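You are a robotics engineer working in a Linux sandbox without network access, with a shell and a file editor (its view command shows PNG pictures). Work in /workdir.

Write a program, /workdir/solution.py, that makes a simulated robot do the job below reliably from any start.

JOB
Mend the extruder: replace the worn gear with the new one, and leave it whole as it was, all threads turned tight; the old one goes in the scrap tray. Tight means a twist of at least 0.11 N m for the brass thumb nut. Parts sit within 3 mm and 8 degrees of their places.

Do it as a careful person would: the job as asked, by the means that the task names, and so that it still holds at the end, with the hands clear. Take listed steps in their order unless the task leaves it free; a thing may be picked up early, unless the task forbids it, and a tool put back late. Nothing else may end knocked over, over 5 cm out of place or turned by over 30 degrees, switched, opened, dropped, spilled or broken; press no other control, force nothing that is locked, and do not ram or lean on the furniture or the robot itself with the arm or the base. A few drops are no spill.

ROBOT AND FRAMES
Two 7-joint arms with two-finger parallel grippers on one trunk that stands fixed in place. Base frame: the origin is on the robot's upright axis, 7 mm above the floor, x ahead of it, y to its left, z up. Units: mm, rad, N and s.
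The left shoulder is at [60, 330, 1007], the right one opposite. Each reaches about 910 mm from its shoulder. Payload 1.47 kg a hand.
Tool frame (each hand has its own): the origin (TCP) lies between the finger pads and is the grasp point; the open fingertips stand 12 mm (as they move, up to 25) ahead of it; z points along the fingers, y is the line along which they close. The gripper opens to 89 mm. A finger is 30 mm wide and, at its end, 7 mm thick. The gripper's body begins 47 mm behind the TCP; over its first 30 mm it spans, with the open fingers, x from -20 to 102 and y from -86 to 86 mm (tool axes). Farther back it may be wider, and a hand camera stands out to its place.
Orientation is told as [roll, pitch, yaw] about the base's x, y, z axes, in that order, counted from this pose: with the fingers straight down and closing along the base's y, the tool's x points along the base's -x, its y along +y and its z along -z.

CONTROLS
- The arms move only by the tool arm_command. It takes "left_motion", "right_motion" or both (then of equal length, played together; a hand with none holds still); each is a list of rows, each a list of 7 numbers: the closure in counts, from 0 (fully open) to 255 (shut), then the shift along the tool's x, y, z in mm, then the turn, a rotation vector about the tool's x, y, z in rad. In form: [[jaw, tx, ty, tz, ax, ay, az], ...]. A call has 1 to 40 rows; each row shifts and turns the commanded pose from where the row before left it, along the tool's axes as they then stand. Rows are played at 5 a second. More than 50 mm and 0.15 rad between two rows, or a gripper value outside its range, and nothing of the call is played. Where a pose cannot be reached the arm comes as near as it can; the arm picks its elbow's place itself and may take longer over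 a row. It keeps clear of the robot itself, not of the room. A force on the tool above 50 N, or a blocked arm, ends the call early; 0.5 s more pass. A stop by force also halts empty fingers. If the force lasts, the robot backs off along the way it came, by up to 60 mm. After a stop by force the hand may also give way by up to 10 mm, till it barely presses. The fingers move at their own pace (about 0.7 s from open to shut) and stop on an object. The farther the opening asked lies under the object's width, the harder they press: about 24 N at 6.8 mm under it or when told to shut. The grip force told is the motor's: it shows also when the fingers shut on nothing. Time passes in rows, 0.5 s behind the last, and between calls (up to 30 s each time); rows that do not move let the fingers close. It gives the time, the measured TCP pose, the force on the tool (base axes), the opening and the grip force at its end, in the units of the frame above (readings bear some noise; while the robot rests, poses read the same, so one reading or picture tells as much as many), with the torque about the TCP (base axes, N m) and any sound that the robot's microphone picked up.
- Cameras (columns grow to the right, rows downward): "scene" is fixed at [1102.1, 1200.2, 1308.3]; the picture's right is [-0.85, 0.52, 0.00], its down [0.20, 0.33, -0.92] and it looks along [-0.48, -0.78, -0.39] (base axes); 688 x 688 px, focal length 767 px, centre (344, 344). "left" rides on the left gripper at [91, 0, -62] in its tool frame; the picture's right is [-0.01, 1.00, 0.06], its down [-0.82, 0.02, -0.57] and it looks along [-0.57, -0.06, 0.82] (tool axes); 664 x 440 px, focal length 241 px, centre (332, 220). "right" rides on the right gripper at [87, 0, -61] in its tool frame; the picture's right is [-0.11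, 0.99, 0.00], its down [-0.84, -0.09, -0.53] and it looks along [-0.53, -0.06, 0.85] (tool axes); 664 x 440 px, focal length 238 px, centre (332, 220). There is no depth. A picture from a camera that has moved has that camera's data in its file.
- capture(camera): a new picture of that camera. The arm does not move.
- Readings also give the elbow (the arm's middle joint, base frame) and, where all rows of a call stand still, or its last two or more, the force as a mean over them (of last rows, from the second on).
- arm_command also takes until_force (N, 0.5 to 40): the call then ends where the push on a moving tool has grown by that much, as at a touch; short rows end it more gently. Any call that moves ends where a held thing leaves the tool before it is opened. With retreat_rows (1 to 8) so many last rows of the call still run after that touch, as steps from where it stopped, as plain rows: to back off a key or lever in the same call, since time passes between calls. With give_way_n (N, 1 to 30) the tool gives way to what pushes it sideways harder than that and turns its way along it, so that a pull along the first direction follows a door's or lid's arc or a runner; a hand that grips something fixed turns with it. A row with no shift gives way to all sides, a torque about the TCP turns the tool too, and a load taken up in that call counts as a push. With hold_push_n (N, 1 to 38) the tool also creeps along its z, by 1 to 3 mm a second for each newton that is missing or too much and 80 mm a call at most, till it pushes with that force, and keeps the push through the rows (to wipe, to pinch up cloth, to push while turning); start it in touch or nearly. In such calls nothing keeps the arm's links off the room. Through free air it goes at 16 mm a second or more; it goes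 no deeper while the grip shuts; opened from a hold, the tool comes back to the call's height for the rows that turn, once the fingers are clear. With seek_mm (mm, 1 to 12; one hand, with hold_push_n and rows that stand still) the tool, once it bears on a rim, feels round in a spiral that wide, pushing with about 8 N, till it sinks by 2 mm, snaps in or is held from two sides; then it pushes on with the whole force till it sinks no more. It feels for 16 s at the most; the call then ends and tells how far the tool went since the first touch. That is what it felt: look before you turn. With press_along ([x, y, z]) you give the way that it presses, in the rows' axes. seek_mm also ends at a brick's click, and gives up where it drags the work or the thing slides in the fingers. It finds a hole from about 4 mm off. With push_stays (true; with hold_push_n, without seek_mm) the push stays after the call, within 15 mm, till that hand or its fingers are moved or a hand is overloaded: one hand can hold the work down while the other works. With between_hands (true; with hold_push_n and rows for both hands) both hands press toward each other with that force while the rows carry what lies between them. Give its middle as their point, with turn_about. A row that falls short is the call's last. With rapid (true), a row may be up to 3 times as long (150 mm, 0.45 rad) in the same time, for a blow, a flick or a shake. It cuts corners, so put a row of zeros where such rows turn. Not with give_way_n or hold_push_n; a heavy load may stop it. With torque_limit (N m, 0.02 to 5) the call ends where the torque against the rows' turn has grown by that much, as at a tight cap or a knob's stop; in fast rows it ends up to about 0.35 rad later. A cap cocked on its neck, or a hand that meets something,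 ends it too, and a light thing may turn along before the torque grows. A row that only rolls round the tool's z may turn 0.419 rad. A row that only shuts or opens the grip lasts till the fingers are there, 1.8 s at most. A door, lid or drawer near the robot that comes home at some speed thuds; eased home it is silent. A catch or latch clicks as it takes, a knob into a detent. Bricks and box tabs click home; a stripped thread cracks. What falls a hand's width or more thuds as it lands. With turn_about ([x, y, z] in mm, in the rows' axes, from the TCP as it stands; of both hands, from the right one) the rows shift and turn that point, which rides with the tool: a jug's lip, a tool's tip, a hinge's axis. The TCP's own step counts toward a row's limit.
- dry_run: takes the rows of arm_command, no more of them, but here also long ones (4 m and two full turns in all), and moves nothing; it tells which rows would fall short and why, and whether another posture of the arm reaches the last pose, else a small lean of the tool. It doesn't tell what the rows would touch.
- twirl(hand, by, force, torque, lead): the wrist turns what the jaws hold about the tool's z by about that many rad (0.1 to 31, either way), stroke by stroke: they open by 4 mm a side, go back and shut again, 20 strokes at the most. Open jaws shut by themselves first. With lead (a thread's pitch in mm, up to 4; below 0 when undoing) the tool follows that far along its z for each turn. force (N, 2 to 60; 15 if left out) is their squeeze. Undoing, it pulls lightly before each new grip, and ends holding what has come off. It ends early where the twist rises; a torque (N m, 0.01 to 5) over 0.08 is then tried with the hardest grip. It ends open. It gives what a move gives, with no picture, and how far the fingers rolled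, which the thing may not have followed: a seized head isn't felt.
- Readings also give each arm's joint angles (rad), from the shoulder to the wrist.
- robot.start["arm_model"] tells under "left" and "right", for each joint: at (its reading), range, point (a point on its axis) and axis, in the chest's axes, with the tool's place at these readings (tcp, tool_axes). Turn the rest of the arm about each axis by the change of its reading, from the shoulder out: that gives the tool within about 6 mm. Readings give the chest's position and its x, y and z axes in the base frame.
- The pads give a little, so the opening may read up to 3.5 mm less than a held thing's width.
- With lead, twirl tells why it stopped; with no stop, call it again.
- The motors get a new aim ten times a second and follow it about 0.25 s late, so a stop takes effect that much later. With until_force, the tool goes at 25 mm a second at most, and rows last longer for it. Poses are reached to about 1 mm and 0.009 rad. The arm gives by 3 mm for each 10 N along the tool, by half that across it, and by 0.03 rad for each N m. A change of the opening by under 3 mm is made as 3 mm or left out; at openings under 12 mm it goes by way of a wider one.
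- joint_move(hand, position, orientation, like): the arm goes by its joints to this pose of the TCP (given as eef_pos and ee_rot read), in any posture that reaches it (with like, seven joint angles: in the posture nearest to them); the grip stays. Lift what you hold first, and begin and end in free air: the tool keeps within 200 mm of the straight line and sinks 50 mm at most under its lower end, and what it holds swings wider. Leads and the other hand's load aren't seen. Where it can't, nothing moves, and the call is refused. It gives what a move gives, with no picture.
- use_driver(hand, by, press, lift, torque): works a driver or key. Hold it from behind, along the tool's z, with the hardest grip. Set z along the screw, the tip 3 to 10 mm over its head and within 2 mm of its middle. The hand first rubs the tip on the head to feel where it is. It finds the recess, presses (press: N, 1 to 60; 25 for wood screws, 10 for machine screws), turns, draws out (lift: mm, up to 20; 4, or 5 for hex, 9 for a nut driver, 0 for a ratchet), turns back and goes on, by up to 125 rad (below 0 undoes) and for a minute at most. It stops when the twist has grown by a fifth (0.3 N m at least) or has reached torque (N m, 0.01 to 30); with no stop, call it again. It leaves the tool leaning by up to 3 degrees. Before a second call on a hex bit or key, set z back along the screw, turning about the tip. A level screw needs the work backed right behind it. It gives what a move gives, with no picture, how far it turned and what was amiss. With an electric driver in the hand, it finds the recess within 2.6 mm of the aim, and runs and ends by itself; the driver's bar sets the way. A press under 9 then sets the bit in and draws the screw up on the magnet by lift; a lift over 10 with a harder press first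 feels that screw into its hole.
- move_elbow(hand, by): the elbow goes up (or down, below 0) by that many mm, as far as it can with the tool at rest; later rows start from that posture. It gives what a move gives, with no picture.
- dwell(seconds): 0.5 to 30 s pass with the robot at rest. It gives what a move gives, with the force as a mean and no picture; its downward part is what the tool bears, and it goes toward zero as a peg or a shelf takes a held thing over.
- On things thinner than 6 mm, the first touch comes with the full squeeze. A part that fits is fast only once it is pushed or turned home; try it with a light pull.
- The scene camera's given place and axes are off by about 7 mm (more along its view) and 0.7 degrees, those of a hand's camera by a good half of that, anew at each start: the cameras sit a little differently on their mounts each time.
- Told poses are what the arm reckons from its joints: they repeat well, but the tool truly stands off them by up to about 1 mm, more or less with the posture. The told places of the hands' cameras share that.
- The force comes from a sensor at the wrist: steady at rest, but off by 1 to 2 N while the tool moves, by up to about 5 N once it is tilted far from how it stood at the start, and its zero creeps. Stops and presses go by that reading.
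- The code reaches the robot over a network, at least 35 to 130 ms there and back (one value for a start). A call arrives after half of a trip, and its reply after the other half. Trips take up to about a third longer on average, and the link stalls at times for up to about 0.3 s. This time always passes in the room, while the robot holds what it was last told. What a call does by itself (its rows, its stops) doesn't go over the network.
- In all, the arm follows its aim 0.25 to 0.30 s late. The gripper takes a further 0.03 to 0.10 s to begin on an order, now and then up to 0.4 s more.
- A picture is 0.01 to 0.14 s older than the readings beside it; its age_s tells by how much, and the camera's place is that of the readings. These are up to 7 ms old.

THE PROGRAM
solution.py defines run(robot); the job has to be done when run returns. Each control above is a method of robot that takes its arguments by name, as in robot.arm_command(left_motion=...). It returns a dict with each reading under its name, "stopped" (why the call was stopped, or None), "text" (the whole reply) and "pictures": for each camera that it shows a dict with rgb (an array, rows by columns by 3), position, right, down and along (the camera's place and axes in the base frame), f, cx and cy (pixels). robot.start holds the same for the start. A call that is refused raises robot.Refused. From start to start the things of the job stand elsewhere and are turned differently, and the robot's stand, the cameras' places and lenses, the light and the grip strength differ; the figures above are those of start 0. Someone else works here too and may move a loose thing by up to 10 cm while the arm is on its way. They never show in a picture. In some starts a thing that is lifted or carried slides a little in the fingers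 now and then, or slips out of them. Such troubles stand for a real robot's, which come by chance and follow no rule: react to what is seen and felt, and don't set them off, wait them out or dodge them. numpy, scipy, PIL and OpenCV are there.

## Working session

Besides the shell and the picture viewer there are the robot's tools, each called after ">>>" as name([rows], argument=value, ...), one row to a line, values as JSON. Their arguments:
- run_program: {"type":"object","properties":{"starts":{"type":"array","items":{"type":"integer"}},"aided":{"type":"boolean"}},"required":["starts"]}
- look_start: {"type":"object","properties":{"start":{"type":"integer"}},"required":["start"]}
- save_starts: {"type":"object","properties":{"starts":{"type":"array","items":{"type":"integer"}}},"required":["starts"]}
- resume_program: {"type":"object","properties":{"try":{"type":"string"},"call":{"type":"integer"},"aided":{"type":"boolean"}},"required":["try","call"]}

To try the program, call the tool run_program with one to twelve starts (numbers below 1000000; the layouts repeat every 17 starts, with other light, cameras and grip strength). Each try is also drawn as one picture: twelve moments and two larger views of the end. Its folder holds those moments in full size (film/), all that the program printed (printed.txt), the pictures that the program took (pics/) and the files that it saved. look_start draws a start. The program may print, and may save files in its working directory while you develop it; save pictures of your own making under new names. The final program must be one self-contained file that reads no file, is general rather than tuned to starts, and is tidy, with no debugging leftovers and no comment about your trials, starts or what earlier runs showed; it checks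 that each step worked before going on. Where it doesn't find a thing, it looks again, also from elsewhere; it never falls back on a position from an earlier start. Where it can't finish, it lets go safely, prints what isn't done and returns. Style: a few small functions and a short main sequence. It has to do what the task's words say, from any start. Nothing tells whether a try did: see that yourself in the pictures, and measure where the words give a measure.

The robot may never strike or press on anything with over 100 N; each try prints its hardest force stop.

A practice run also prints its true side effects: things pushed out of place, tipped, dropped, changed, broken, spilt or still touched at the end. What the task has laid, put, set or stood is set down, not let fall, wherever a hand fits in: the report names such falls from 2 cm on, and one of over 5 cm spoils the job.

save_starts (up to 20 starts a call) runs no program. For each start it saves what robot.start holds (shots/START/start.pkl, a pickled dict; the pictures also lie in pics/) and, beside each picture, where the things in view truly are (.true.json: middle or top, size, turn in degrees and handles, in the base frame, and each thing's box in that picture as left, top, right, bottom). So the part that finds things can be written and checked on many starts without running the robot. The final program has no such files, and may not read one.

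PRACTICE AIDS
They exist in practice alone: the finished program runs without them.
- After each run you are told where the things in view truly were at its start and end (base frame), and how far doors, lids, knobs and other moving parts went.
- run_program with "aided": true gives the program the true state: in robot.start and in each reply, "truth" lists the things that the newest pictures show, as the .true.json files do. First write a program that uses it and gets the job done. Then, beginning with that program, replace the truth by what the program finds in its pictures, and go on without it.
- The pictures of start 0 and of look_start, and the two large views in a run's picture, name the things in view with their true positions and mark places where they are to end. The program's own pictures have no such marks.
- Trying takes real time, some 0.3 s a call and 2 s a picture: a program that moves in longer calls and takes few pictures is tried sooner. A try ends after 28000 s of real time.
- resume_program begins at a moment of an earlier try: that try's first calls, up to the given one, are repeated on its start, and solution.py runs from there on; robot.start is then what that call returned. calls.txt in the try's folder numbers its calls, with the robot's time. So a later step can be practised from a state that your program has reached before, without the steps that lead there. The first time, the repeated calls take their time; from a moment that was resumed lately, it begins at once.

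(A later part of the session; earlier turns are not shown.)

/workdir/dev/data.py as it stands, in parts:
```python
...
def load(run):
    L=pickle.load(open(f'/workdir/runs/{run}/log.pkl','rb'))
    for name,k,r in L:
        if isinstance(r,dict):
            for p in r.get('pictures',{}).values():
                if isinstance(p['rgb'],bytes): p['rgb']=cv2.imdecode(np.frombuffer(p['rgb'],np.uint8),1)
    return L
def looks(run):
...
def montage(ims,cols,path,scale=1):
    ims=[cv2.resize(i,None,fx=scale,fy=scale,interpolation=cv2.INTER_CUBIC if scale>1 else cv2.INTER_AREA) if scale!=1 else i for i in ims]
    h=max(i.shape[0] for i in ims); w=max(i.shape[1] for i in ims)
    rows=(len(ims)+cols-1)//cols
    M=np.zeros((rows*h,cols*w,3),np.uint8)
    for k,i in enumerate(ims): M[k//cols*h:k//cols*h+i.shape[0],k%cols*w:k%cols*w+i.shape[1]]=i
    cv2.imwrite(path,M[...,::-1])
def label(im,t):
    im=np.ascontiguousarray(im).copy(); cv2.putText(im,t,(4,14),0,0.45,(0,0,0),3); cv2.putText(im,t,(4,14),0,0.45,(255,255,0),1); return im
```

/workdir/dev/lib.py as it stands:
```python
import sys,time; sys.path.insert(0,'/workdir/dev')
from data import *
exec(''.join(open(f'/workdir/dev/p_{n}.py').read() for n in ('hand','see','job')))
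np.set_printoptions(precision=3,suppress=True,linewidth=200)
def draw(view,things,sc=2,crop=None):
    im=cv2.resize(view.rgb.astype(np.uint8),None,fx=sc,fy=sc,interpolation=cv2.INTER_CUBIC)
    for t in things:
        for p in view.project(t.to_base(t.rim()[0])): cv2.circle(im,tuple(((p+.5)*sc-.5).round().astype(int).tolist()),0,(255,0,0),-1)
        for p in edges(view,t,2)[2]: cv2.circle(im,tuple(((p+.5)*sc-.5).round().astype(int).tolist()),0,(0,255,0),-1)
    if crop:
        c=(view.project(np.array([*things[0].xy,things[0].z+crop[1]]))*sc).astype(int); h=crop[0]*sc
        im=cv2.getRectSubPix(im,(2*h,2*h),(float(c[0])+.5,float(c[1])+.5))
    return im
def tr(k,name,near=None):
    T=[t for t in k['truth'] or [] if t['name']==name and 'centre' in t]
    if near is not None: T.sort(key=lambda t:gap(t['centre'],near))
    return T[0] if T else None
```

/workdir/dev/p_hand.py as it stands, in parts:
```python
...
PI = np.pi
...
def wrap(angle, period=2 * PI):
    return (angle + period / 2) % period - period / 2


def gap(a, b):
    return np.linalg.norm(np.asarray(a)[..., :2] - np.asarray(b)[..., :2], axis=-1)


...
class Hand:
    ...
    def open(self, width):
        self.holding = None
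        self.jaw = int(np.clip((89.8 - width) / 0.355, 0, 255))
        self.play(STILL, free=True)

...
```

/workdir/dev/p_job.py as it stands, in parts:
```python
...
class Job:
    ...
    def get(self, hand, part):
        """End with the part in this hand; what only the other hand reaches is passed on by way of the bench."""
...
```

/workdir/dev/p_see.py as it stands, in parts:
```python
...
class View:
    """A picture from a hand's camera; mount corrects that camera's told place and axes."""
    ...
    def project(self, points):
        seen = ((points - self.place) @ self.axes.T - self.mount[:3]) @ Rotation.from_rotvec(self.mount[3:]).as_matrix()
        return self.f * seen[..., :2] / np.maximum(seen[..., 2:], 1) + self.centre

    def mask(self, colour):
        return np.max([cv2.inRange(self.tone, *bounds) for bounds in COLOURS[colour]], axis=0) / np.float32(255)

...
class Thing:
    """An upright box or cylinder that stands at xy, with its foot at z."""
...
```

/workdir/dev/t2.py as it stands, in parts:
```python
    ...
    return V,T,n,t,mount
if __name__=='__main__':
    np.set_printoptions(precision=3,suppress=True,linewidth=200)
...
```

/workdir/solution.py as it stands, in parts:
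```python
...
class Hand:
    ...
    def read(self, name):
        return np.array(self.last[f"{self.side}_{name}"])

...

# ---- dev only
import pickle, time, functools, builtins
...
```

```bash
cd /workdir; sed -n '/\[13[0-9]\]/,/\[214\]/p' runs/015_start1/trace.txt | cut -c1-170 | head -60; echo ======; cut -c1-170 runs/015_start9/trace.txt | sed -n '10,60p'
```

```text
[131]    find scrap tray True [562.1  60.3] w 116.6 m 0.68 err [-5.9  0.3] dz 27.3 yaw 0.4 tilt 0
[131]    find worn gear True [562.5  60.6] w 14.8 m 0.62 err [-0.5  0.6] dz -1.2 yaw 0.0 tilt 0
[131]    find worn gear True [562.5  60.6] w 14.8 m 0.62 err [-0.5  0.6] dz -1.2 yaw 0.0 tilt 0
[131] > put_on:new gear
[132] < best_grip:left:new gear -0.26 0
[132] > locate:left:new gear
[135]    find spares tray True [590.4 -92.7] w 95.1 m 0.77 err [-2.6  0.3] dz 13.3 yaw -0.6 tilt 0
[135]    find scrap tray True [566.2  53.6] w 120.7 m 0.73 err [-1.8 -6.4] dz 27.3 yaw 0.5 tilt 0
[135]    find new gear True [ 583.6 -116.4] w 14.8 m 0.88 err [0.6 0.6] dz -0.2 yaw 0.0 tilt 0
[135]    find new gear True [ 583.6 -116.4] w 14.8 m 0.88 err [0.6 0.6] dz -0.2 yaw 0.0 tilt 0
[135] Trying again: the new gear is out of the left hand's reach.
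[135] > put_on:new gear
[136] < best_grip:right:new gear 1.7 0
[136] > locate:right:new gear
[142]    find spares tray True [596.1 -92.9] w 97.5 m 0.77 err [3.1 0.1] dz 13.3 yaw -0.9 tilt 0
[142]    find new gear True [ 584.8 -116.3] w 14.8 m 0.84 err [1.8 0.7] dz -0.2 yaw 0.0 tilt 0
[142]    find new gear True [ 584.8 -116.3] w 14.8 m 0.84 err [1.8 0.7] dz -0.2 yaw 0.0 tilt 0
[142] > pick:right:new gear
[142] > aim_camera:right:new gear
[145]    find spares tray True [593.9 -95.1] w 97.2 m 0.77 err [ 0.9 -2.1] dz 13.3 yaw -0.9 tilt 0
[145]    find scrap tray True [572.9  56.7] w 123.7 m 0.52 err [ 4.9 -3.3] dz 27.3 yaw -0.3 tilt 0
[145]    find new gear True [ 582.9 -119. ] w 14.8 m 1.00 err [-0.1 -2. ] dz -0.2 yaw 0.0 tilt 0
[145]    find new gear True [ 582.9 -119. ] w 14.8 m 1.00 err [-0.1 -2. ] dz -0.2 yaw 0.0 tilt 0
[148]    find spares tray True [594.1 -94.1] w 98.3 m 0.93 err [ 1.1 -1.1] dz 13.3 yaw -1.1 tilt 0
[148]    find new gear True [ 586.7 -117. ] w 14.8 m 0.98 err [3.7 0. ] dz -0.2 yaw 0.0 tilt 0
[148]    find new gear True [ 586.7 -117. ] w 14.8 m 0.98 err [3.7 0. ] dz -0.2 yaw 0.0 tilt 0
[148]    find spares tray True [592.3 -95.1] w 98.3 m 0.93 err [-0.7 -2.1] dz 13.3 yaw -1.1 tilt 0
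[148]    find new gear True [ 584.8 -118. ] w 14.8 m 0.98 err [ 1.8 -1. ] dz -0.2 yaw 0.0 tilt 0
[148]    find new gear True [ 584.8 -118. ] w 14.8 m 0.98 err [ 1.8 -1. ] dz -0.2 yaw 0.0 tilt 0
[148] < best_grip:right:new gear 1.7 0
[154]    find spares tray False [592.3 -95.1] w 98.3 m 0.21 err [-0.7 -2.1] dz 13.3 yaw -1.1 tilt 0
[154]    find new gear True [ 582.7 -115.1] w 14.8 m 0.59 err [-0.3  1.9] dz -0.2 yaw 0.0 tilt 0
[154]    find new gear True [ 582.7 -115.2] w 14.8 m 0.58 err [-0.3  1.8] dz -0.2 yaw 0.0 tilt 0
[159]    find new gear True [ 582.8 -112.8] w 14.8 m 0.46 err [-0.2  4.2] dz -0.2 yaw 0.0 tilt 0
[160] < free_spot:new gear [464. 156.] -4.81
[160] > set_down:right:new gear
[164]    met 5.8 short of aim
[167] < best_grip:left:new gear 0.04 0
[167] > locate:left:new gear
[173]    find new gear True [463.8 154.5] w 14.8 m 0.62 err [-0.2  0.5] dz -0.7 yaw 0.0 tilt 0
[173]    find new gear True [463.8 154.5] w 14.8 m 0.62 err [-0.2  0.5] dz -0.7 yaw 0.0 tilt 0
[173] > pick:left:new gear
[173] < best_grip:left:new gear 0.04 0
[179]    find new gear True [463.7 154.6] w 14.8 m 0.60 err [-0.3  0.6] dz -0.7 yaw 0.0 tilt 0
[179]    find new gear True [463.7 154.6] w 14.8 m 0.60 err [-0.3  0.6] dz -0.7 yaw 0.0 tilt 0
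[183]    find new gear True [454.9 154.2] w 14.8 m 0.33 err [-9.1  0.2] dz -0.7 yaw 0.0 tilt 0
[183] Trying again: the new gear has been moved.
[183] > put_on:new gear
[185] < best_grip:left:new gear 0.04 0
[185] > locate:left:new gear
[188]    find new gear True [463.5 154.8] w 14.8 m 0.61 err [-0.5  0.8] dz -0.7 yaw 0.0 tilt 0
[188]    find new gear True [463.5 154.8] w 14.8 m 0.61 err [-0.5  0.8] dz -0.7 yaw 0.0 tilt 0
[188] > pick:left:new gear
[188] < best_grip:left:new gear 0.04 0
[194]    find new gear True [463.4 154.4] w 14.8 m 0.64 err [-0.6  0.4] dz -0.7 yaw 0.0 tilt 0
[194]    find new gear True [463.4 154.4] w 14.8 m 0.64 err [-0.6  0.4] dz -0.7 yaw 0.0 tilt 0
[198]    find new gear True [455.  154.2] w 14.8 m 0.40 err [-9.   0.2] dz -0.7 yaw 0.0 tilt 0
[198] Trying again: the new gear has been moved.
[198] > put_on:new gear
[200] < best_grip:left:new gear 0.04 0
======
[29]    find scrap tray True [ 532.8 -208.9] w 112.3 m 0.89 
[29] > draw_nearer
[29] > lay_aside:thumb nut
[29] > take_off:thumb nut
[33]    find extruder True [592.5 209.8] w 128.7 m 0.71 err [ 0.5 -0.2] dz -0.4 yaw 0.2 tilt 0
[33]    find thumb nut True [603.1 234.2] w 17.1 m 0.76 err [0.1 0.2] dz -0.5 yaw 0.0 tilt 0
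[40]   twirl -17.98 [603.0, 235.0, 982.5]
[41]   twirl -16.41 [602.8, 234.9, 984.3]
[42]   STOP it has come off its thread and is still held
[42]   twirl -3.14 [603.0, 235.8, 990.1]
[43] < free_spot:thumb nut [640. 116.] -4.32
[43] > set_down:left:thumb nut
[45]   STOP stopped in row 1 (left hand): the held thing left the tool; the commanded pose is now the measured one
[45] Trying again: the thumb nut slipped out of the fingers.
[46] > lay_aside:thumb nut
[47] < best_grip:left:thumb nut 1.52 9
[47] > locate:left:thumb nut
[50]    find spares tray False [572.6 -11.1] w 97.7 m 0.00 err [-3.4 -1.1] dz 13.6 yaw 0.3 tilt 0
[50]    find thumb nut False [603.  234.4] w 17.1 m 0.00 err [ 0.  -0.6] dz -957.0 yaw 0.0 tilt 0
[53]    find thumb nut True [725.3 377.8] w 17.1 m 0.55 err [122.3 142.8] dz -957.0 yaw 0.0 tilt 0
[53]    find thumb nut False [725.3 377.8] w 17.1 m 0.00 err [122.3 142.8] dz -103.4 yaw 0.0 tilt 0
[56]    find thumb nut True [457.  455.3] w 17.1 m 0.42 err [-146.   220.3] dz -103.4 yaw 0.0 tilt 0
[56]    find thumb nut True [457.1 455.2] w 17.1 m 0.42 err [-145.9  220.2] dz -103.4 yaw 0.0 tilt 0
[56] > pick:left:thumb nut
[56] < best_grip:left:thumb nut 0.73 0
[62]    find thumb nut False [457.1 455.2] w 17.1 m 0.00 err [-145.9  220.2] dz -103.4 yaw 0.0 tilt 0
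[62] Trying again: the thumb nut is no longer there.
[62] > lay_aside:thumb nut
[64] < best_grip:left:thumb nut 0.73 0
[64] > locate:left:thumb nut
[67]    find thumb nut True [383.4 531.9] w 17.1 m 0.38 err [-219.6  296.9] dz -103.4 yaw 0.0 tilt 0
[67]    find thumb nut True [383.4 531.9] w 17.1 m 0.38 err [-219.6  296.9] dz -103.4 yaw 0.0 tilt 0
[67] > pick:left:thumb nut
[67] < best_grip:left:thumb nut 1.0 0
[73]    find thumb nut False [383.4 531.9] w 17.1 m 0.00 err [-219.6  296.9] dz -103.4 yaw 0.0 tilt 0
[73] Trying again: the thumb nut is no longer there.
[73] > lay_aside:thumb nut
[75] < best_grip:left:thumb nut 1.0 0
[75] > locate:left:thumb nut
[78]    find thumb nut False [383.4 531.9] w 17.1 m 0.01 err [-219.6  296.9] dz -103.4 yaw 0.0 tilt 0
[81]    find thumb nut True [336.1 625.6] w 17.1 m 0.62 err [-266.9  390.6] dz -103.4 yaw 0.0 tilt 0
[81]    find thumb nut True [336.1 625.6] w 17.1 m 0.64 err [-266.9  390.6] dz -103.4 yaw 0.0 tilt 0
[81] > pick:left:thumb nut
[81] < best_grip:left:thumb nut 1.26 0
[87]    find thumb nut False [336.1 625.6] w 17.1 m 0.19 err [-266.9  390.6] dz -103.4 yaw 0.0 tilt 0
[87] Trying again: the thumb nut is no longer there.
[87] > lay_aside:thumb nut
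[89] < best_grip:left:thumb nut 1.26 0
[89] > locate:left:thumb nut
[92]    find thumb nut False [336.1 625.6] w 17.1 m 0.00 err [-266.9  390.6] dz -103.4 yaw 0.0 tilt 0
[95]    find thumb nut True [584.6 526.9] w 17.1 m 0.85 err [-18.4 291.9] dz -103.4 yaw 0.0 tilt 0
```

```bash
cd /workdir; cut -c1-170 runs/015_start6/trace.txt | awk -F'[][]' '$2>=205 && $2<=345'
```

```text
[205]    find spares tray True [542.8 -65.2] w 94.9 m 0.44 
[205]    find cover True [616.1  -3.9] w 47.4 m 1.00 
[205]    find cover True [616.1  -3.9] w 47.4 m 1.00 
[209]    find cover True [616.   -3.7] w 47.4 m 0.99 
[214]    find extruder True [576.2 132.3] w 123.3 m 0.86 err [ 0.2 -0.7] dz -1.1 yaw -0.3 tilt 0
[216]    met 5.1 short of aim
[219] > put_on:cooler
[221] < best_grip:left:cooler 0.51 0
[221] > locate:left:cooler
[224]    find cooler True [615.3 275.3] w 47.4 m 0.76 err [-0.7 -0.7] dz -1.1 yaw -0.8 tilt 0
[224]    find cooler True [615.3 275.3] w 47.4 m 0.76 err [-0.7 -0.7] dz -1.1 yaw -0.8 tilt 0
[224] > pick:left:cooler
[224] < best_grip:left:cooler 0.49 0
[230]    find cooler True [619.3 277.4] w 47.4 m 0.61 err [3.3 1.4] dz -1.1 yaw -0.1 tilt 0
[230]    find cooler True [619.3 277.5] w 47.4 m 0.62 err [3.3 1.5] dz -1.1 yaw -0.1 tilt 0
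[234]    find cooler True [619.1 278. ] w 47.4 m 0.59 err [3.1 2. ] dz -1.1 yaw -0.4 tilt 0
[239]    find extruder True [582.4 122.7] w 123.3 m 0.47 err [  6.4 -10.3] dz -1.1 yaw -0.3 tilt 0
[242]    met 33.5 short of aim
[243]   KEY the left tool went since the first touch [-0.9, -6.5, -0.2]
[244] > lay_aside:cooler
[244] < free_spot:cooler [624. 260.] -5.81
[244] > set_down:left:cooler
[248]    met 6.2 short of aim
[250] Trying again: the cooler did not go on.
[250] > put_on:cooler
[251] < best_grip:left:cooler 0.48 0
[251] > locate:left:cooler
[254]    find cooler True [620.7 257.6] w 47.4 m 0.78 err [-0.3 -0.4] dz -1.1 yaw -1.4 tilt 0
[254]    find cooler True [620.7 257.6] w 47.4 m 0.78 err [-0.3 -0.4] dz -1.1 yaw -1.4 tilt 0
[254] > pick:left:cooler
[254] < best_grip:left:cooler 0.46 0
[260]    find cooler True [624.8 259.7] w 47.4 m 0.61 err [3.8 1.7] dz -1.1 yaw -0.6 tilt 0
[260]    find cooler True [624.8 259.7] w 47.4 m 0.62 err [3.8 1.7] dz -1.1 yaw -0.6 tilt 0
[265]    find cooler True [624.6 259.9] w 47.4 m 0.60 err [3.6 1.9] dz -1.1 yaw -0.7 tilt 0
[270]    find extruder True [589.9 111.2] w 123.3 m 0.42 err [ 13.9 -21.8] dz -1.1 yaw -0.4 tilt 0
[273]    met 33.9 short of aim
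[274]   KEY the left tool went since the first touch [-6.1, -0.2, -0.1]
[275] > lay_aside:cooler
[275] < free_spot:cooler [632. 252.] -5.82
[275] > set_down:left:cooler
[279]    met 6.3 short of aim
[281] Trying again: the cooler did not go on.
[281] > put_on:cooler
[282] < best_grip:left:cooler 0.46 0
[282] > locate:left:cooler
[285]    find cooler True [628.  250.2] w 47.4 m 0.73 err [ 0.  -0.8] dz -1.1 yaw -1.3 tilt 0
[285]    find cooler True [628.  250.2] w 47.4 m 0.74 err [ 0.  -0.8] dz -1.1 yaw -1.2 tilt 0
[285] > pick:left:cooler
[285] < best_grip:left:cooler 0.45 0
[291]    find cooler True [632.1 252.1] w 47.4 m 0.64 err [4.1 1.1] dz -1.1 yaw -0.4 tilt 0
[291]    find cooler True [632.1 252.1] w 47.4 m 0.64 err [4.1 1.1] dz -1.1 yaw -0.4 tilt 0
[295]    find cooler True [632.  252.4] w 47.4 m 0.57 err [4.  1.4] dz -1.1 yaw -0.7 tilt 0
[300]    find extruder True [597.2 100.3] w 123.3 m 0.40 err [ 21.2 -32.7] dz -1.1 yaw -0.6 tilt 0
[302]    met 33.5 short of aim
[303]   KEY the left tool went since the first touch [3.8, -3.2, -51.8]
[305] > put_on:fan
[307] < best_grip:left:fan 0.42 0
[307] > locate:left:fan
[310]    find fan True [505.1 250.8] w 47.4 m 0.86 err [ 0.1 -0.2] dz -1.1 yaw -0.0 tilt 0
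[310]    find fan True [505.1 250.8] w 47.4 m 0.86 err [ 0.1 -0.2] dz -1.1 yaw -0.0 tilt 0
[310] > pick:left:fan
[310] < best_grip:left:fan 0.42 0
[316]    find fan True [505.2 250.7] w 47.4 m 0.99 err [ 0.2 -0.3] dz -1.1 yaw 0.3 tilt 0
[316]    find fan True [505.2 250.7] w 47.4 m 0.99 err [ 0.2 -0.3] dz -1.1 yaw 0.3 tilt 0
[321]    find fan True [505.2 251. ] w 47.4 m 1.00 err [ 0.2 -0. ] dz -1.1 yaw 0.3 tilt 0
[326]    find extruder True [575.8 136. ] w 123.3 m 0.65 err [-0.2  0. ] dz -1.1 yaw -0.2 tilt 0
[326] Trying again: the extruder has been moved.
[326] > put_on:fan
[329]    find extruder True [576.2 135.9] w 123.3 m 0.68 err [ 0.2 -0.1] dz -1.1 yaw -0.3 tilt 0
[332] > lay_aside:fan
[332] < free_spot:fan [680. 196.] -3.15
[332] > set_down:left:fan
[335]    met 11.1 short of aim
[337] Trying again: the fan did not go on.
[337] > put_on:fan
[338] < best_grip:left:fan 3.13 0
[338] > locate:left:fan
[341]    find fan True [680. 196.] w 47.4 m 0.98 err [0. 0.] dz -1.1 yaw 0.4 tilt 0
[341]    find fan True [680. 196.] w 47.4 m 0.98 err [0. 0.] dz -1.1 yaw 0.4 tilt 0
[341] > pick:left:fan
[341] < best_grip:left:fan 3.13 0
```

```bash
cd /workdir; cat > dev/show.py <<'E'
import sys; sys.path.insert(0,'/workdir/dev')
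from data import *
ims=[]; cache={}
for a in sys.argv[1:]:
    run,ns=a.split(':')
    if run not in cache: cache[run]=looks(run)[1]
    for n in ns.split(','):
        l=min(cache[run],key=lambda l:abs(l['n']-int(n)))
        ims.append(label(l['pic']['rgb'],f"{run} {l['n']} {l['tag'][-50:]}"))
montage(ims,3 if len(ims)>4 else 2,'/workdir/out/a.png',0.85 if len(ims)>4 else 1)
E
python3 dev/show.py 015_start1:179,183 015_start6:224,230,234,239,326 015_start9:50,53
```

```text
(no output)
```

View /workdir/out/a.png

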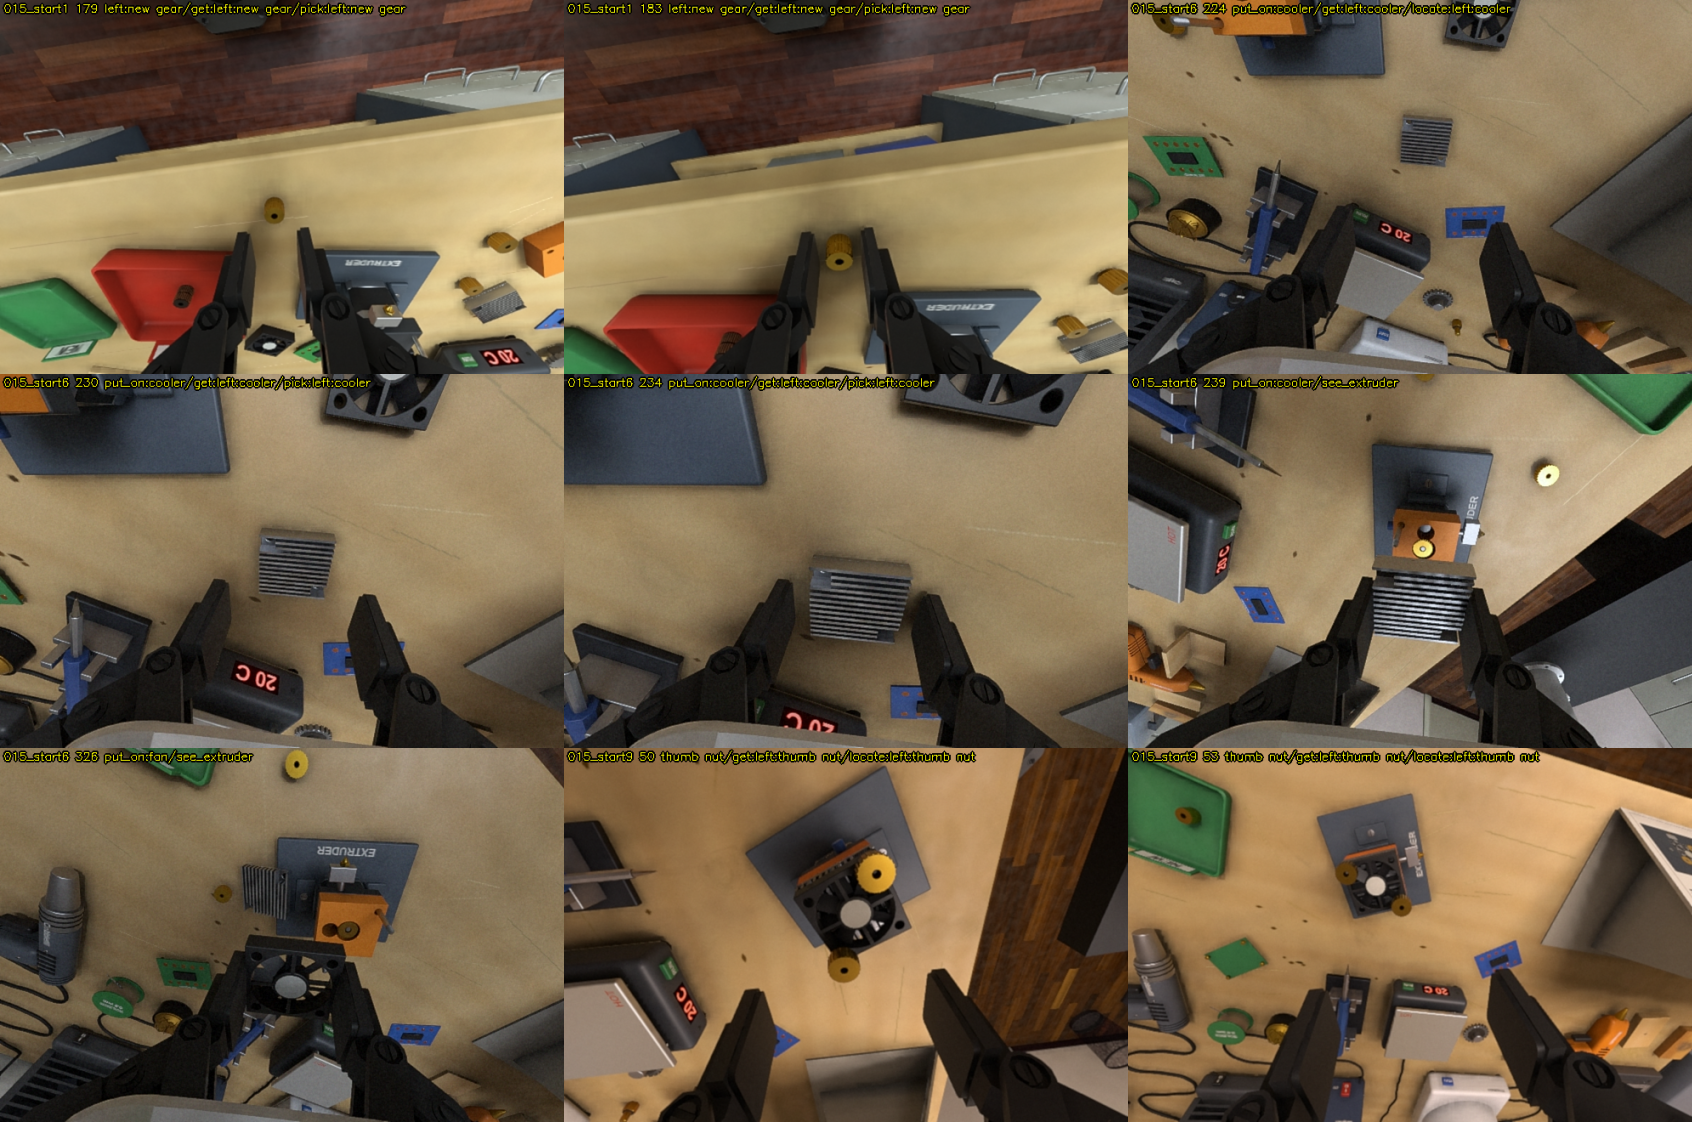

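```bash
cd /workdir; cat > dev/calls.py <<'E'
import sys; sys.path.insert(0,'/workdir/dev')
import pickle, numpy as np
run,a,b=sys.argv[1],int(sys.argv[2]),int(sys.argv[3]); names=sys.argv[4:]
L=pickle.load(open(f'/workdir/runs/{run}/log.pkl','rb')); n=0
for name,k,r in L:
    if name in('print','start'): continue
    n+=1
    if not a<=n<=b: continue
    side='right' if 'right_motion' in k or k.get('hand')=='right' else 'left'
    kk={x:(f'{len(v)}x{np.round(v[0],2).tolist()}' if x.endswith('motion') else v) for x,v in k.items()}
    print(n,name,kk,r.get('clock'),r.get(side+'_eef_pos'),'w',r.get(side+'_width'),'g',r.get(side+'_grip_force'),'F',r.get(side+'_ft_force'),(r.get('stopped') or '')[:70])
    for t in r.get('truth',[]):
        if any(w in t['name'] for w in names) and 'centre' in t and name=='capture': print('       ',t['name'],t['centre'],t['yaw'],t['tilt'],t['foot_top_z'])
E
python3 dev/calls.py 015_start9 42 50 nut; echo; python3 dev/calls.py 015_start13 84 96 finned; awk -F'[][]' '$2>=86 && $2<=200' runs/015_start13/trace.txt | cut -c1-150 | grep -v tray | head -70
```

```text
42 twirl {'hand': 'left', 'by': -31, 'lead': -0.7, 'torque': 0.6, 'force': 20} 206.0 [603.0, 235.8, 990.1] w 16.8 g 28.2 F [0.4, 0.3, -0.2] it has come off its thread and is still held
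43 arm_command {'left_motion': '1x[255.0, -0.07, -0.04, -4.29, -0.01, 0.02, -0.0]', 'until_force': 10} 206.8 [602.6, 235.8, 993.5] w 16.8 g 28.0 F [0.1, 0.5, -0.2] 
44 arm_command {'left_motion': '1x[255.0, -0.05, -0.0, -18.66, -0.0, 0.0, -0.0]'} 207.6 [602.7, 235.8, 1012.6] w 16.8 g 0.3 F [0.1, 0.5, 0.1] 
45 arm_command {'left_motion': '34x[255.0, -0.89, -3.58, 0.0, -0.0, -0.0, 0.13]'} 208.1 [603.0, 234.4, 1013.2] w 0.0 g 22.6 F [0.6, 0.0, 0.0] stopped in row 1 (left hand): the held thing left the tool; the comman
46 arm_command {'left_motion': '1x[224.0, 0.0, 0.0, 0.0, 0.0, 0.0, 0.0]'} 209.1 [603.1, 234.5, 1013.2] w 10.7 g 0.0 F [0.6, 0.2, 0.0] 
47 arm_command {'left_motion': '1x[55.0, 0.0, 0.0, 0.0, 0.0, 0.0, 0.0]'} 210.3 [603.1, 234.5, 1013.1] w 69.9 g 0.1 F [0.5, 0.2, 0.1] 
48 arm_command {'left_motion': '37x[55.0, 0.0, -0.0, 0.01, 0.0, -0.0, 0.13]'} 218.3 [603.1, 234.2, 1013.2] w 69.9 g 0.1 F [0.4, 0.5, 0.1] 
49 dwell {'seconds': 0.5} 219.3 [603.2, 234.5, 1013.2] w 69.9 g 0.0 F [0.3, 0.5, 0.1] 
50 capture {'camera': 'left'} None None w None g None F None 
        brass thumb nut [603.0, 235.0, 964.0] -162.0 0 [957.0, 970.0]
        brass thumb nut [582.0, 186.0, 960.0] -159.0 0 [953.0, 966.0]

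84 dwell {'seconds': 0.5} 385.7 [643.7, 310.4, 1013.2] w 69.8 g 0.1 F [-0.5, 0.4, -0.6] 
85 capture {'camera': 'left'} None None w None g None F None 
        finned cooler [644.0, 309.0, 937.0] -176.0 0 [931.0, 943.0]
86 arm_command {'left_motion': '1x[64.0, 0.0, 0.0, 0.0, 0.0, 0.0, 0.0]'} 387.1 [643.7, 310.4, 1013.1] w 67.3 g 0.0 F [-0.4, 0.4, -0.7] 
87 arm_command {'left_motion': '1x[64.0, -0.84, -0.31, 10.22, -0.0, 0.0, 0.01]'} 387.9 [643.0, 310.5, 1003.0] w 67.3 g 0.1 F [-0.4, 0.5, -0.4] 
88 arm_command {'left_motion': '11x[64.0, -0.0, 0.0, 4.26, -0.0, -0.0, 0.0]', 'until_force': 6} 390.8 [642.7, 310.3, 954.7] w 67.3 g 0.0 F [-0.5, 0.6, -0.6] 
89 arm_command {'left_motion': '1x[255.0, 0.0, 0.0, 0.0, 0.0, 0.0, 0.0]'} 392.3 [642.9, 310.2, 956.3] w 49.3 g 27.6 F [-0.4, 0.5, 1.7] 
90 arm_command {'left_motion': '8x[255.0, 0.01, -0.0, -4.4, -0.0, -0.0, 0.0]', 'until_force': 10} 393.9 [643.5, 310.2, 978.3] w 0.0 g 22.2 F [-0.5, 0.4, -0.5] stopped in row 6 (left hand): the held thing left the tool; the comman
91 arm_command {'left_motion': '1x[224.0, 0.0, 0.0, 0.0, 0.0, 0.0, 0.0]'} 395.3 [643.4, 310.2, 978.2] w 10.8 g 0.1 F [-0.1, 0.5, -0.7] 
92 arm_command {'left_motion': '1x[224.0, -0.07, 0.0, -34.64, 0.0, 0.0, -0.0]'} 396.2 [643.7, 310.0, 1013.3] w 10.8 g 0.1 F [-0.3, 0.7, -0.3] 
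93 arm_command {'left_motion': '1x[55.0, 0.0, 0.0, 0.0, 0.0, 0.0, 0.0]'} 397.4 [643.2, 309.8, 1012.8] w 69.8 g 0.1 F [-0.4, 0.3, -0.6] 
94 arm_command {'left_motion': '1x[55.0, -0.4, -0.61, 0.05, 0.0, 0.0, -0.0]'} 398.2 [643.3, 310.9, 1012.5] w 69.8 g 0.1 F [-0.1, 0.4, -0.7] 
95 dwell {'seconds': 0.5} 399.2 [643.3, 310.8, 1012.6] w 69.8 g 0.0 F [-0.2, 0.3, -0.6] 
96 capture {'camera': 'left'} None None w None g None F None 
        finned cooler [645.0, 310.0, 937.0] -176.0 0 [931.0, 943.0]
[86]   KEY head pan, tilt [0.106, 0.569]
[87]   KEY head pan, tilt [0.106, 0.569]
[88]   KEY head pan, tilt [0.106, 0.569]
[89]   KEY head pan, tilt [0.106, 0.569]
[90]   KEY head pan, tilt [0.106, 0.569]
[90]   STOP stopped in row 6 (left hand): the held thing left the tool; the commanded pose is now the measured one
[90] Trying again: the cooler slipped out of the fingers.
[91]   KEY head pan, tilt [0.106, 0.569]
[91] > lay_aside:cooler
[91] > take_off:cooler
[92]   KEY head pan, tilt [0.106, 0.569]
[93]   KEY head pan, tilt [0.106, 0.569]
[94]   KEY head pan, tilt [0.106, 0.569]
[95]   KEY head pan, tilt [0.106, 0.569]
[96]    find extruder True [642.9 310.7] w 127.2 m 0.71 err [-1.1  1.7] dz 0.1 yaw -0.4 tilt 0
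[97]   KEY head pan, tilt [0.106, 0.569]
[98]   KEY head pan, tilt [0.106, 0.569]
[99]   KEY head pan, tilt [0.106, 0.569]
[100]   KEY head pan, tilt [0.106, 0.569]
[101]   KEY head pan, tilt [0.106, 0.569]
[101] < free_spot:cooler [576. 444.] -5.12
[101] > set_down:left:cooler
[102]   KEY head pan, tilt [0.106, 0.569]
[103]   KEY head pan, tilt [0.106, 0.569]
[104]   KEY head pan, tilt [0.106, 0.569]
[105]   KEY head pan, tilt [0.106, 0.569]
[105]    met 5.1 short of aim
[106]   KEY head pan, tilt [0.106, 0.569]
[107]   KEY head pan, tilt [0.106, 0.569]
[107] > lay_aside:cover
[107] > take_off:cover
[108]   KEY head pan, tilt [0.106, 0.569]
[109]   KEY head pan, tilt [0.106, 0.569]
[110]   KEY head pan, tilt [0.106, 0.569]
[111]    find extruder True [644.3 310.1] w 127.2 m 0.80 err [0.3 1.1] dz 0.1 yaw -0.3 tilt 0
[112]   KEY head pan, tilt [0.106, 0.569]
[113]   KEY head pan, tilt [0.106, 0.569]
[114]   KEY head pan, tilt [0.106, 0.569]
[115]   KEY head pan, tilt [0.106, 0.569]
[116]   KEY head pan, tilt [0.106, 0.569]
[116] < free_spot:cover [656. 492.] -5.42
[116] > set_down:left:cover
[117]   KEY head pan, tilt [0.106, 0.569]
[118]   KEY head pan, tilt [0.106, 0.569]
[119]   KEY head pan, tilt [0.106, 0.569]
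[120]   KEY head pan, tilt [0.106, 0.569]
[120]    met 5.5 short of aim
[121]   KEY head pan, tilt [0.106, 0.569]
[122]   KEY head pan, tilt [0.106, 0.569]
[122] > scrap:worn gear
[122] > take_off:worn gear
[123]   KEY head pan, tilt [0.106, 0.569]
[124]   KEY head pan, tilt [0.106, 0.569]
[125]   KEY head pan, tilt [0.106, 0.569]
[126]    find extruder True [643.2 310.5] w 127.2 m 0.92 err [-0.8  1.5] dz 0.1 yaw -0.5 tilt 0
[127]   KEY head pan, tilt [0.106, 0.569]
[128]   KEY head pan, tilt [0.106, 0.569]
[129]   KEY head pan, tilt [0.106, 0.569]
[130]   KEY head pan, tilt [0.106, 0.569]
[131]   KEY head pan, tilt [0.106, 0.569]
[131] < free_spot:worn gear [568.  44.] -6.2
[131] > set_down:left:worn gear
[132]   KEY head pan, tilt [0.106, 0.569]
[133]   KEY head pan, tilt [0.106, 0.569]
[134]   KEY head pan, tilt [0.106, 0.569]
[135]   KEY head pan, tilt [0.106, 0.569]
[135]    met 6.0 short of aim
[136]   KEY head pan, tilt [0.106, 0.569]
[137]   KEY head pan, tilt [0.106, 0.569]
[138]   KEY head pan, tilt [0.106, 0.569]
```

```bash
cd /workdir; nproc; free -g | head -2; cp solution.py dev/sol_015.py; cat > dev/replay.py <<'E'
# replay a logged run with the solution that made it; collect every find call
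import sys,pickle,os; sys.path.insert(0,'/workdir/dev')
from data import *
from dataclasses import asdict
def go(run,sol):
    src=open(sol).read().split('# ---- dev only')[0]
    G={'__name__':'data'}; exec(src,G)
    L=[x for x in load(run)]
    C=[(i,x) for i,x in enumerate(L) if x[0] not in('print','start')]
    class R:
        start=L[0][2]; Refused=Exception; n=0; last=None; tag=''
        def __getattr__(s,name):
            def call(**k):
                i,x=C[s.n]; assert x[0]==name,(s.n,x[0],name); s.n+=1; s.last=x[2]
                if name=='capture': s.tag=L[i+1][2][5:]
                return x[2]
            return call
    r=R(); out=[]; f=G['find']
    def find(view,thing,radius,*a,**k):
        d=dict(run=run,n=r.n,tag=r.tag,mount=view.mount.copy(),thing={q:getattr(thing,q) for q in('name','colour','size','round','xy','z','yaw')},radius=radius,stretch=k.get('stretch',1e-4),place=view.place.copy())
        d['ok']=f(view,thing,radius,*a,**k); d['xy']=thing.xy.copy(); out.append(d); return d['ok']
    G['find']=find; G['print']=lambda *a:None
    J=G['Job']; jobs=[]
    def Job(rob): jobs.append(J(rob)); return jobs[-1]
    G['Job']=Job
    try: G['run'](r)
    except Exception as e: print(run,repr(e))
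    b=jobs[0].bench
    pickle.dump(dict(finds=out,bare=b.bare,things=[{q:getattr(t,q) for q in('name','colour','size','round','xy','z','yaw')} for t in [b.base,*b.trays,*b.parts]]),open(f'/workdir/runs/{run}/finds.pkl','wb')); print(run,r.n,len(C),len(out))
if __name__=='__main__':
    from multiprocessing import Pool
    runs=sorted(r.split('/')[-1] for r in glob.glob(f'/workdir/runs/{sys.argv[1]}_*'))
    Pool(3).starmap(go,[(r,f'/workdir/dev/sol_{sys.argv[1]}.py') for r in runs])
E
time OMP_NUM_THREADS=1 python3 dev/replay.py 015
```

```text
2
               total        used        free      shared  buff/cache   available
Mem:               3           0           3           0           0           3
015_start10 400 400 96
015_start13 431 431 110
015_start5 428 428 107
015_start1 Failed('it went amiss too often')
015_start1 274 274 71
015_start12 Failed('it went amiss too often')
015_start12 251 251 55
015_start3 Failed('it went amiss too often')
015_start3 293 293 86
015_start7 360 360 72
015_start9 Failed('it went amiss too often')
015_start9 126 126 28
real	0m43.036s
user	1m23.354s
sys	0m1.436s
```

```bash
cd /workdir; ls runs/015_*/finds.pkl | wc -l; cat > dev/mkset.py <<'E'
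import sys,pickle,glob,numpy as np
TN={'thumb nut':'brass thumb nut','fan':'cooling fan','cooler':'finned cooler','cover':'gear cover'}
for d in sorted(glob.glob(f'/workdir/runs/{sys.argv[1]}_*')):
    F=pickle.load(open(d+'/finds.pkl','rb'))['finds']; L=[x for x in pickle.load(open(d+'/log.pkl','rb')) if x[0] not in('print','start')]
    seen=set(); out=[]
    for f in F:
        k=(f['n'],f['thing']['name'])
        if k in seen: continue
        seen.add(k); name,kw,r=L[f['n']-1]
        f['side']=kw['camera']; f['pic']=r['pictures'][kw['camera']]
        T=[t for t in r.get('truth',[]) if t['name']==TN.get(k[1],k[1]) and 'centre' in t]
        f['truth']=min(T,key=lambda t:np.hypot(*(np.array(t['centre'][:2])-f['thing']['xy']))) if T else None
        f['all']=r.get('truth',[]); f['last']={k:v for k,v in L[f['n']-2][2].items() if k.startswith(('left_','right_'))}
        out.append(f)
    pickle.dump(out,open(f'/tmp/set_{d.split("/")[-1]}.pkl','wb'))
E
python3 dev/mkset.py 015; cat >> dev/lib.py <<'E'
def dataset(pat='*',names=None):
    for p in sorted(glob.glob(f'/tmp/set_{pat}.pkl')):
        for f in pickle.load(open(p,'rb')):
            if names and f['thing']['name'] not in names: continue
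            yield f
def viewof(f):
    return View(dict(f['pic'],rgb=cv2.imdecode(np.frombuffer(f['pic']['rgb'],np.uint8),1)),f['mount'])
E
cat > /tmp/s1.py <<'E'
exec(open('/workdir/dev/lib.py').read())
from collections import defaultdict
R=defaultdict(list)
for f in dataset():
    if not f['truth'] or 'tray' in f['thing']['name'] or f['run']=='015_start9': continue
    h=f['place'][2]-f['thing']['z']
    e=gap(f['xy'],f['truth']['centre']) if f['ok'] else 99
    R[f['thing']['name'],f['side'],int(np.digitize(h,[110,160,280]))].append((round(float(e),1),f['run'][9:],f['n']))
for k in sorted(R):
    v=sorted(R[k]); print(k,len(v),'med',v[len(v)//2][0],[x for x in v if x[0]>2.2][-12:])
E
python3 /tmp/s1.py
```

```text
12
('cooler', 'left', 0) 8 med 3.7 [(2.4, '13', 308), (3.3, '5', 301), (3.5, '11', 281), (3.7, '6', 234), (4.0, '6', 265), (4.3, '6', 295), (4.7, '10', 276)]
('cooler', 'left', 1) 7 med 3.6 [(3.6, '6', 230), (4.2, '6', 260), (4.2, '6', 291), (4.4, '7', 231)]
('cooler', 'left', 2) 7 med 0.7 []
('cover', 'left', 0) 4 med 0.8 []
('cover', 'left', 1) 4 med 0.9 []
('cover', 'left', 2) 4 med 1.2 []
('extruder', 'left', 2) 120 med 1.0 [(2.4, '7', 28), (3.0, '7', 240), (6.1, '7', 215), (12.1, '6', 239), (25.9, '6', 270), (39.0, '6', 300), (99.0, '6', 385), (99.0, '6', 391), (99.0, '6', 397), (99.0, '6', 403)]
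('extruder', 'left', 3) 4 med 0.5 []
('fan', 'left', 0) 8 med 0.7 []
('fan', 'left', 1) 8 med 0.7 []
('fan', 'left', 2) 8 med 0.3 []
('new gear', 'left', 0) 29 med 8.0 [(8.1, '2', 247), (8.2, '11', 181), (8.2, '3', 216), (8.3, '2', 278), (8.4, '1', 274), (8.7, '1', 229), (9.0, '1', 198), (9.1, '1', 183), (9.2, '2', 310), (9.5, '2', 295), (9.9, '2', 263), (99.0, '11', 227)]
('new gear', 'left', 1) 31 med 0.8 [(99.0, '10', 208)]
('new gear', 'left', 2) 33 med 0.8 []
('new gear', 'right', 0) 6 med 4.5 [(3.7, '5', 225), (4.2, '1', 159), (4.5, '5', 177), (4.8, '5', 192), (5.4, '5', 208)]
('new gear', 'right', 1) 7 med 1.6 []
('new gear', 'right', 2) 11 med 1.9 [(3.5, '5', 146), (3.7, '1', 148), (4.0, '5', 143), (4.1, '5', 149)]
('thumb nut', 'left', 0) 10 med 0.7 []
('thumb nut', 'left', 1) 41 med 0.7 []
('thumb nut', 'left', 2) 11 med 0.7 []
('worn gear', 'left', 2) 2 med 0.8 []
('worn gear', 'right', 0) 12 med 8.4 [(7.9, '12', 251), (8.0, '12', 149), (8.2, '12', 195), (8.3, '12', 165), (8.4, '12', 180), (8.4, '12', 236), (8.6, '12', 210), (99.0, '11', 150), (99.0, '13', 209), (99.0, '3', 149), (99.0, '7', 153)]
('worn gear', 'right', 1) 13 med 3.0 [(2.9, '12', 206), (3.0, '12', 176), (3.0, '12', 232), (3.5, '12', 160), (3.6, '12', 145), (3.6, '12', 191), (3.6, '12', 247), (99.0, '12', 221)]
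('worn gear', 'right', 2) 42 med 3.5 [(99.0, '13', 153), (99.0, '13', 156), (99.0, '13', 163), (99.0, '13', 166), (99.0, '13', 173), (99.0, '13', 176), (99.0, '13', 183), (99.0, '13', 190), (148.1, '13', 186), (157.5, '13', 180), (183.5, '13', 170), (220.5, '13', 160)]
('worn gear', 'right', 3) 3 med 99.0 [(99.0, '13', 147), (135.6, '13', 150)]
```

```bash
cd /workdir; cat >> dev/lib.py <<'E'
def truething(f):
    t=Thing(**f['thing'])
    if f['truth']:
        t.xy=np.array(f['truth']['centre'][:2],float); t.yaw+=wrap(np.radians(f['truth']['yaw'])-t.yaw,PI/2)
    return t
def crop(v,t,h=40,out=200,mask=True):
    c=v.project(np.array([*t.xy,(t.z+t.top)/2])); c=(float(c[0]),float(c[1]))
    a=cv2.resize(cv2.getRectSubPix(v.rgb.astype(np.uint8),(2*h,2*h),c),(out,out),interpolation=cv2.INTER_CUBIC)
    if not mask: return a
    m=cv2.resize(cv2.getRectSubPix((v.mask(t.colour)*255).astype(np.uint8),(2*h,2*h),c),(out,out),interpolation=cv2.INTER_NEAREST)
    return np.vstack([a,np.dstack([m]*3)])
E
cat > /tmp/s2.py <<'E'
exec(open('/workdir/dev/lib.py').read())
ims=[]; cnt={}
for f in dataset(names=['worn gear']):
    cnt[f['run']]=cnt.get(f['run'],0)+1
    if cnt[f['run']]>5: continue
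    v=viewof(f); t=truething(f)
    ims.append(label(crop(v,t,32,180),f"{f['run'][9:]} {f['n']} {f['ok']}"))
montage(ims[:30],10,'out/a.png')
ims=[]; cnt={}
for f in dataset(names=['cooler']):
    cnt[f['run']]=cnt.get(f['run'],0)+1
    if cnt[f['run']]>3: continue
    v=viewof(f); t=truething(f)
    ims.append(label(crop(v,t,80,280),f"{f['run'][9:]} {f['n']} {f['ok']}"))
montage(ims[:18],6,'out/b.png',0.95)
E
python3 /tmp/s2.py
```

```text
(no output)
```

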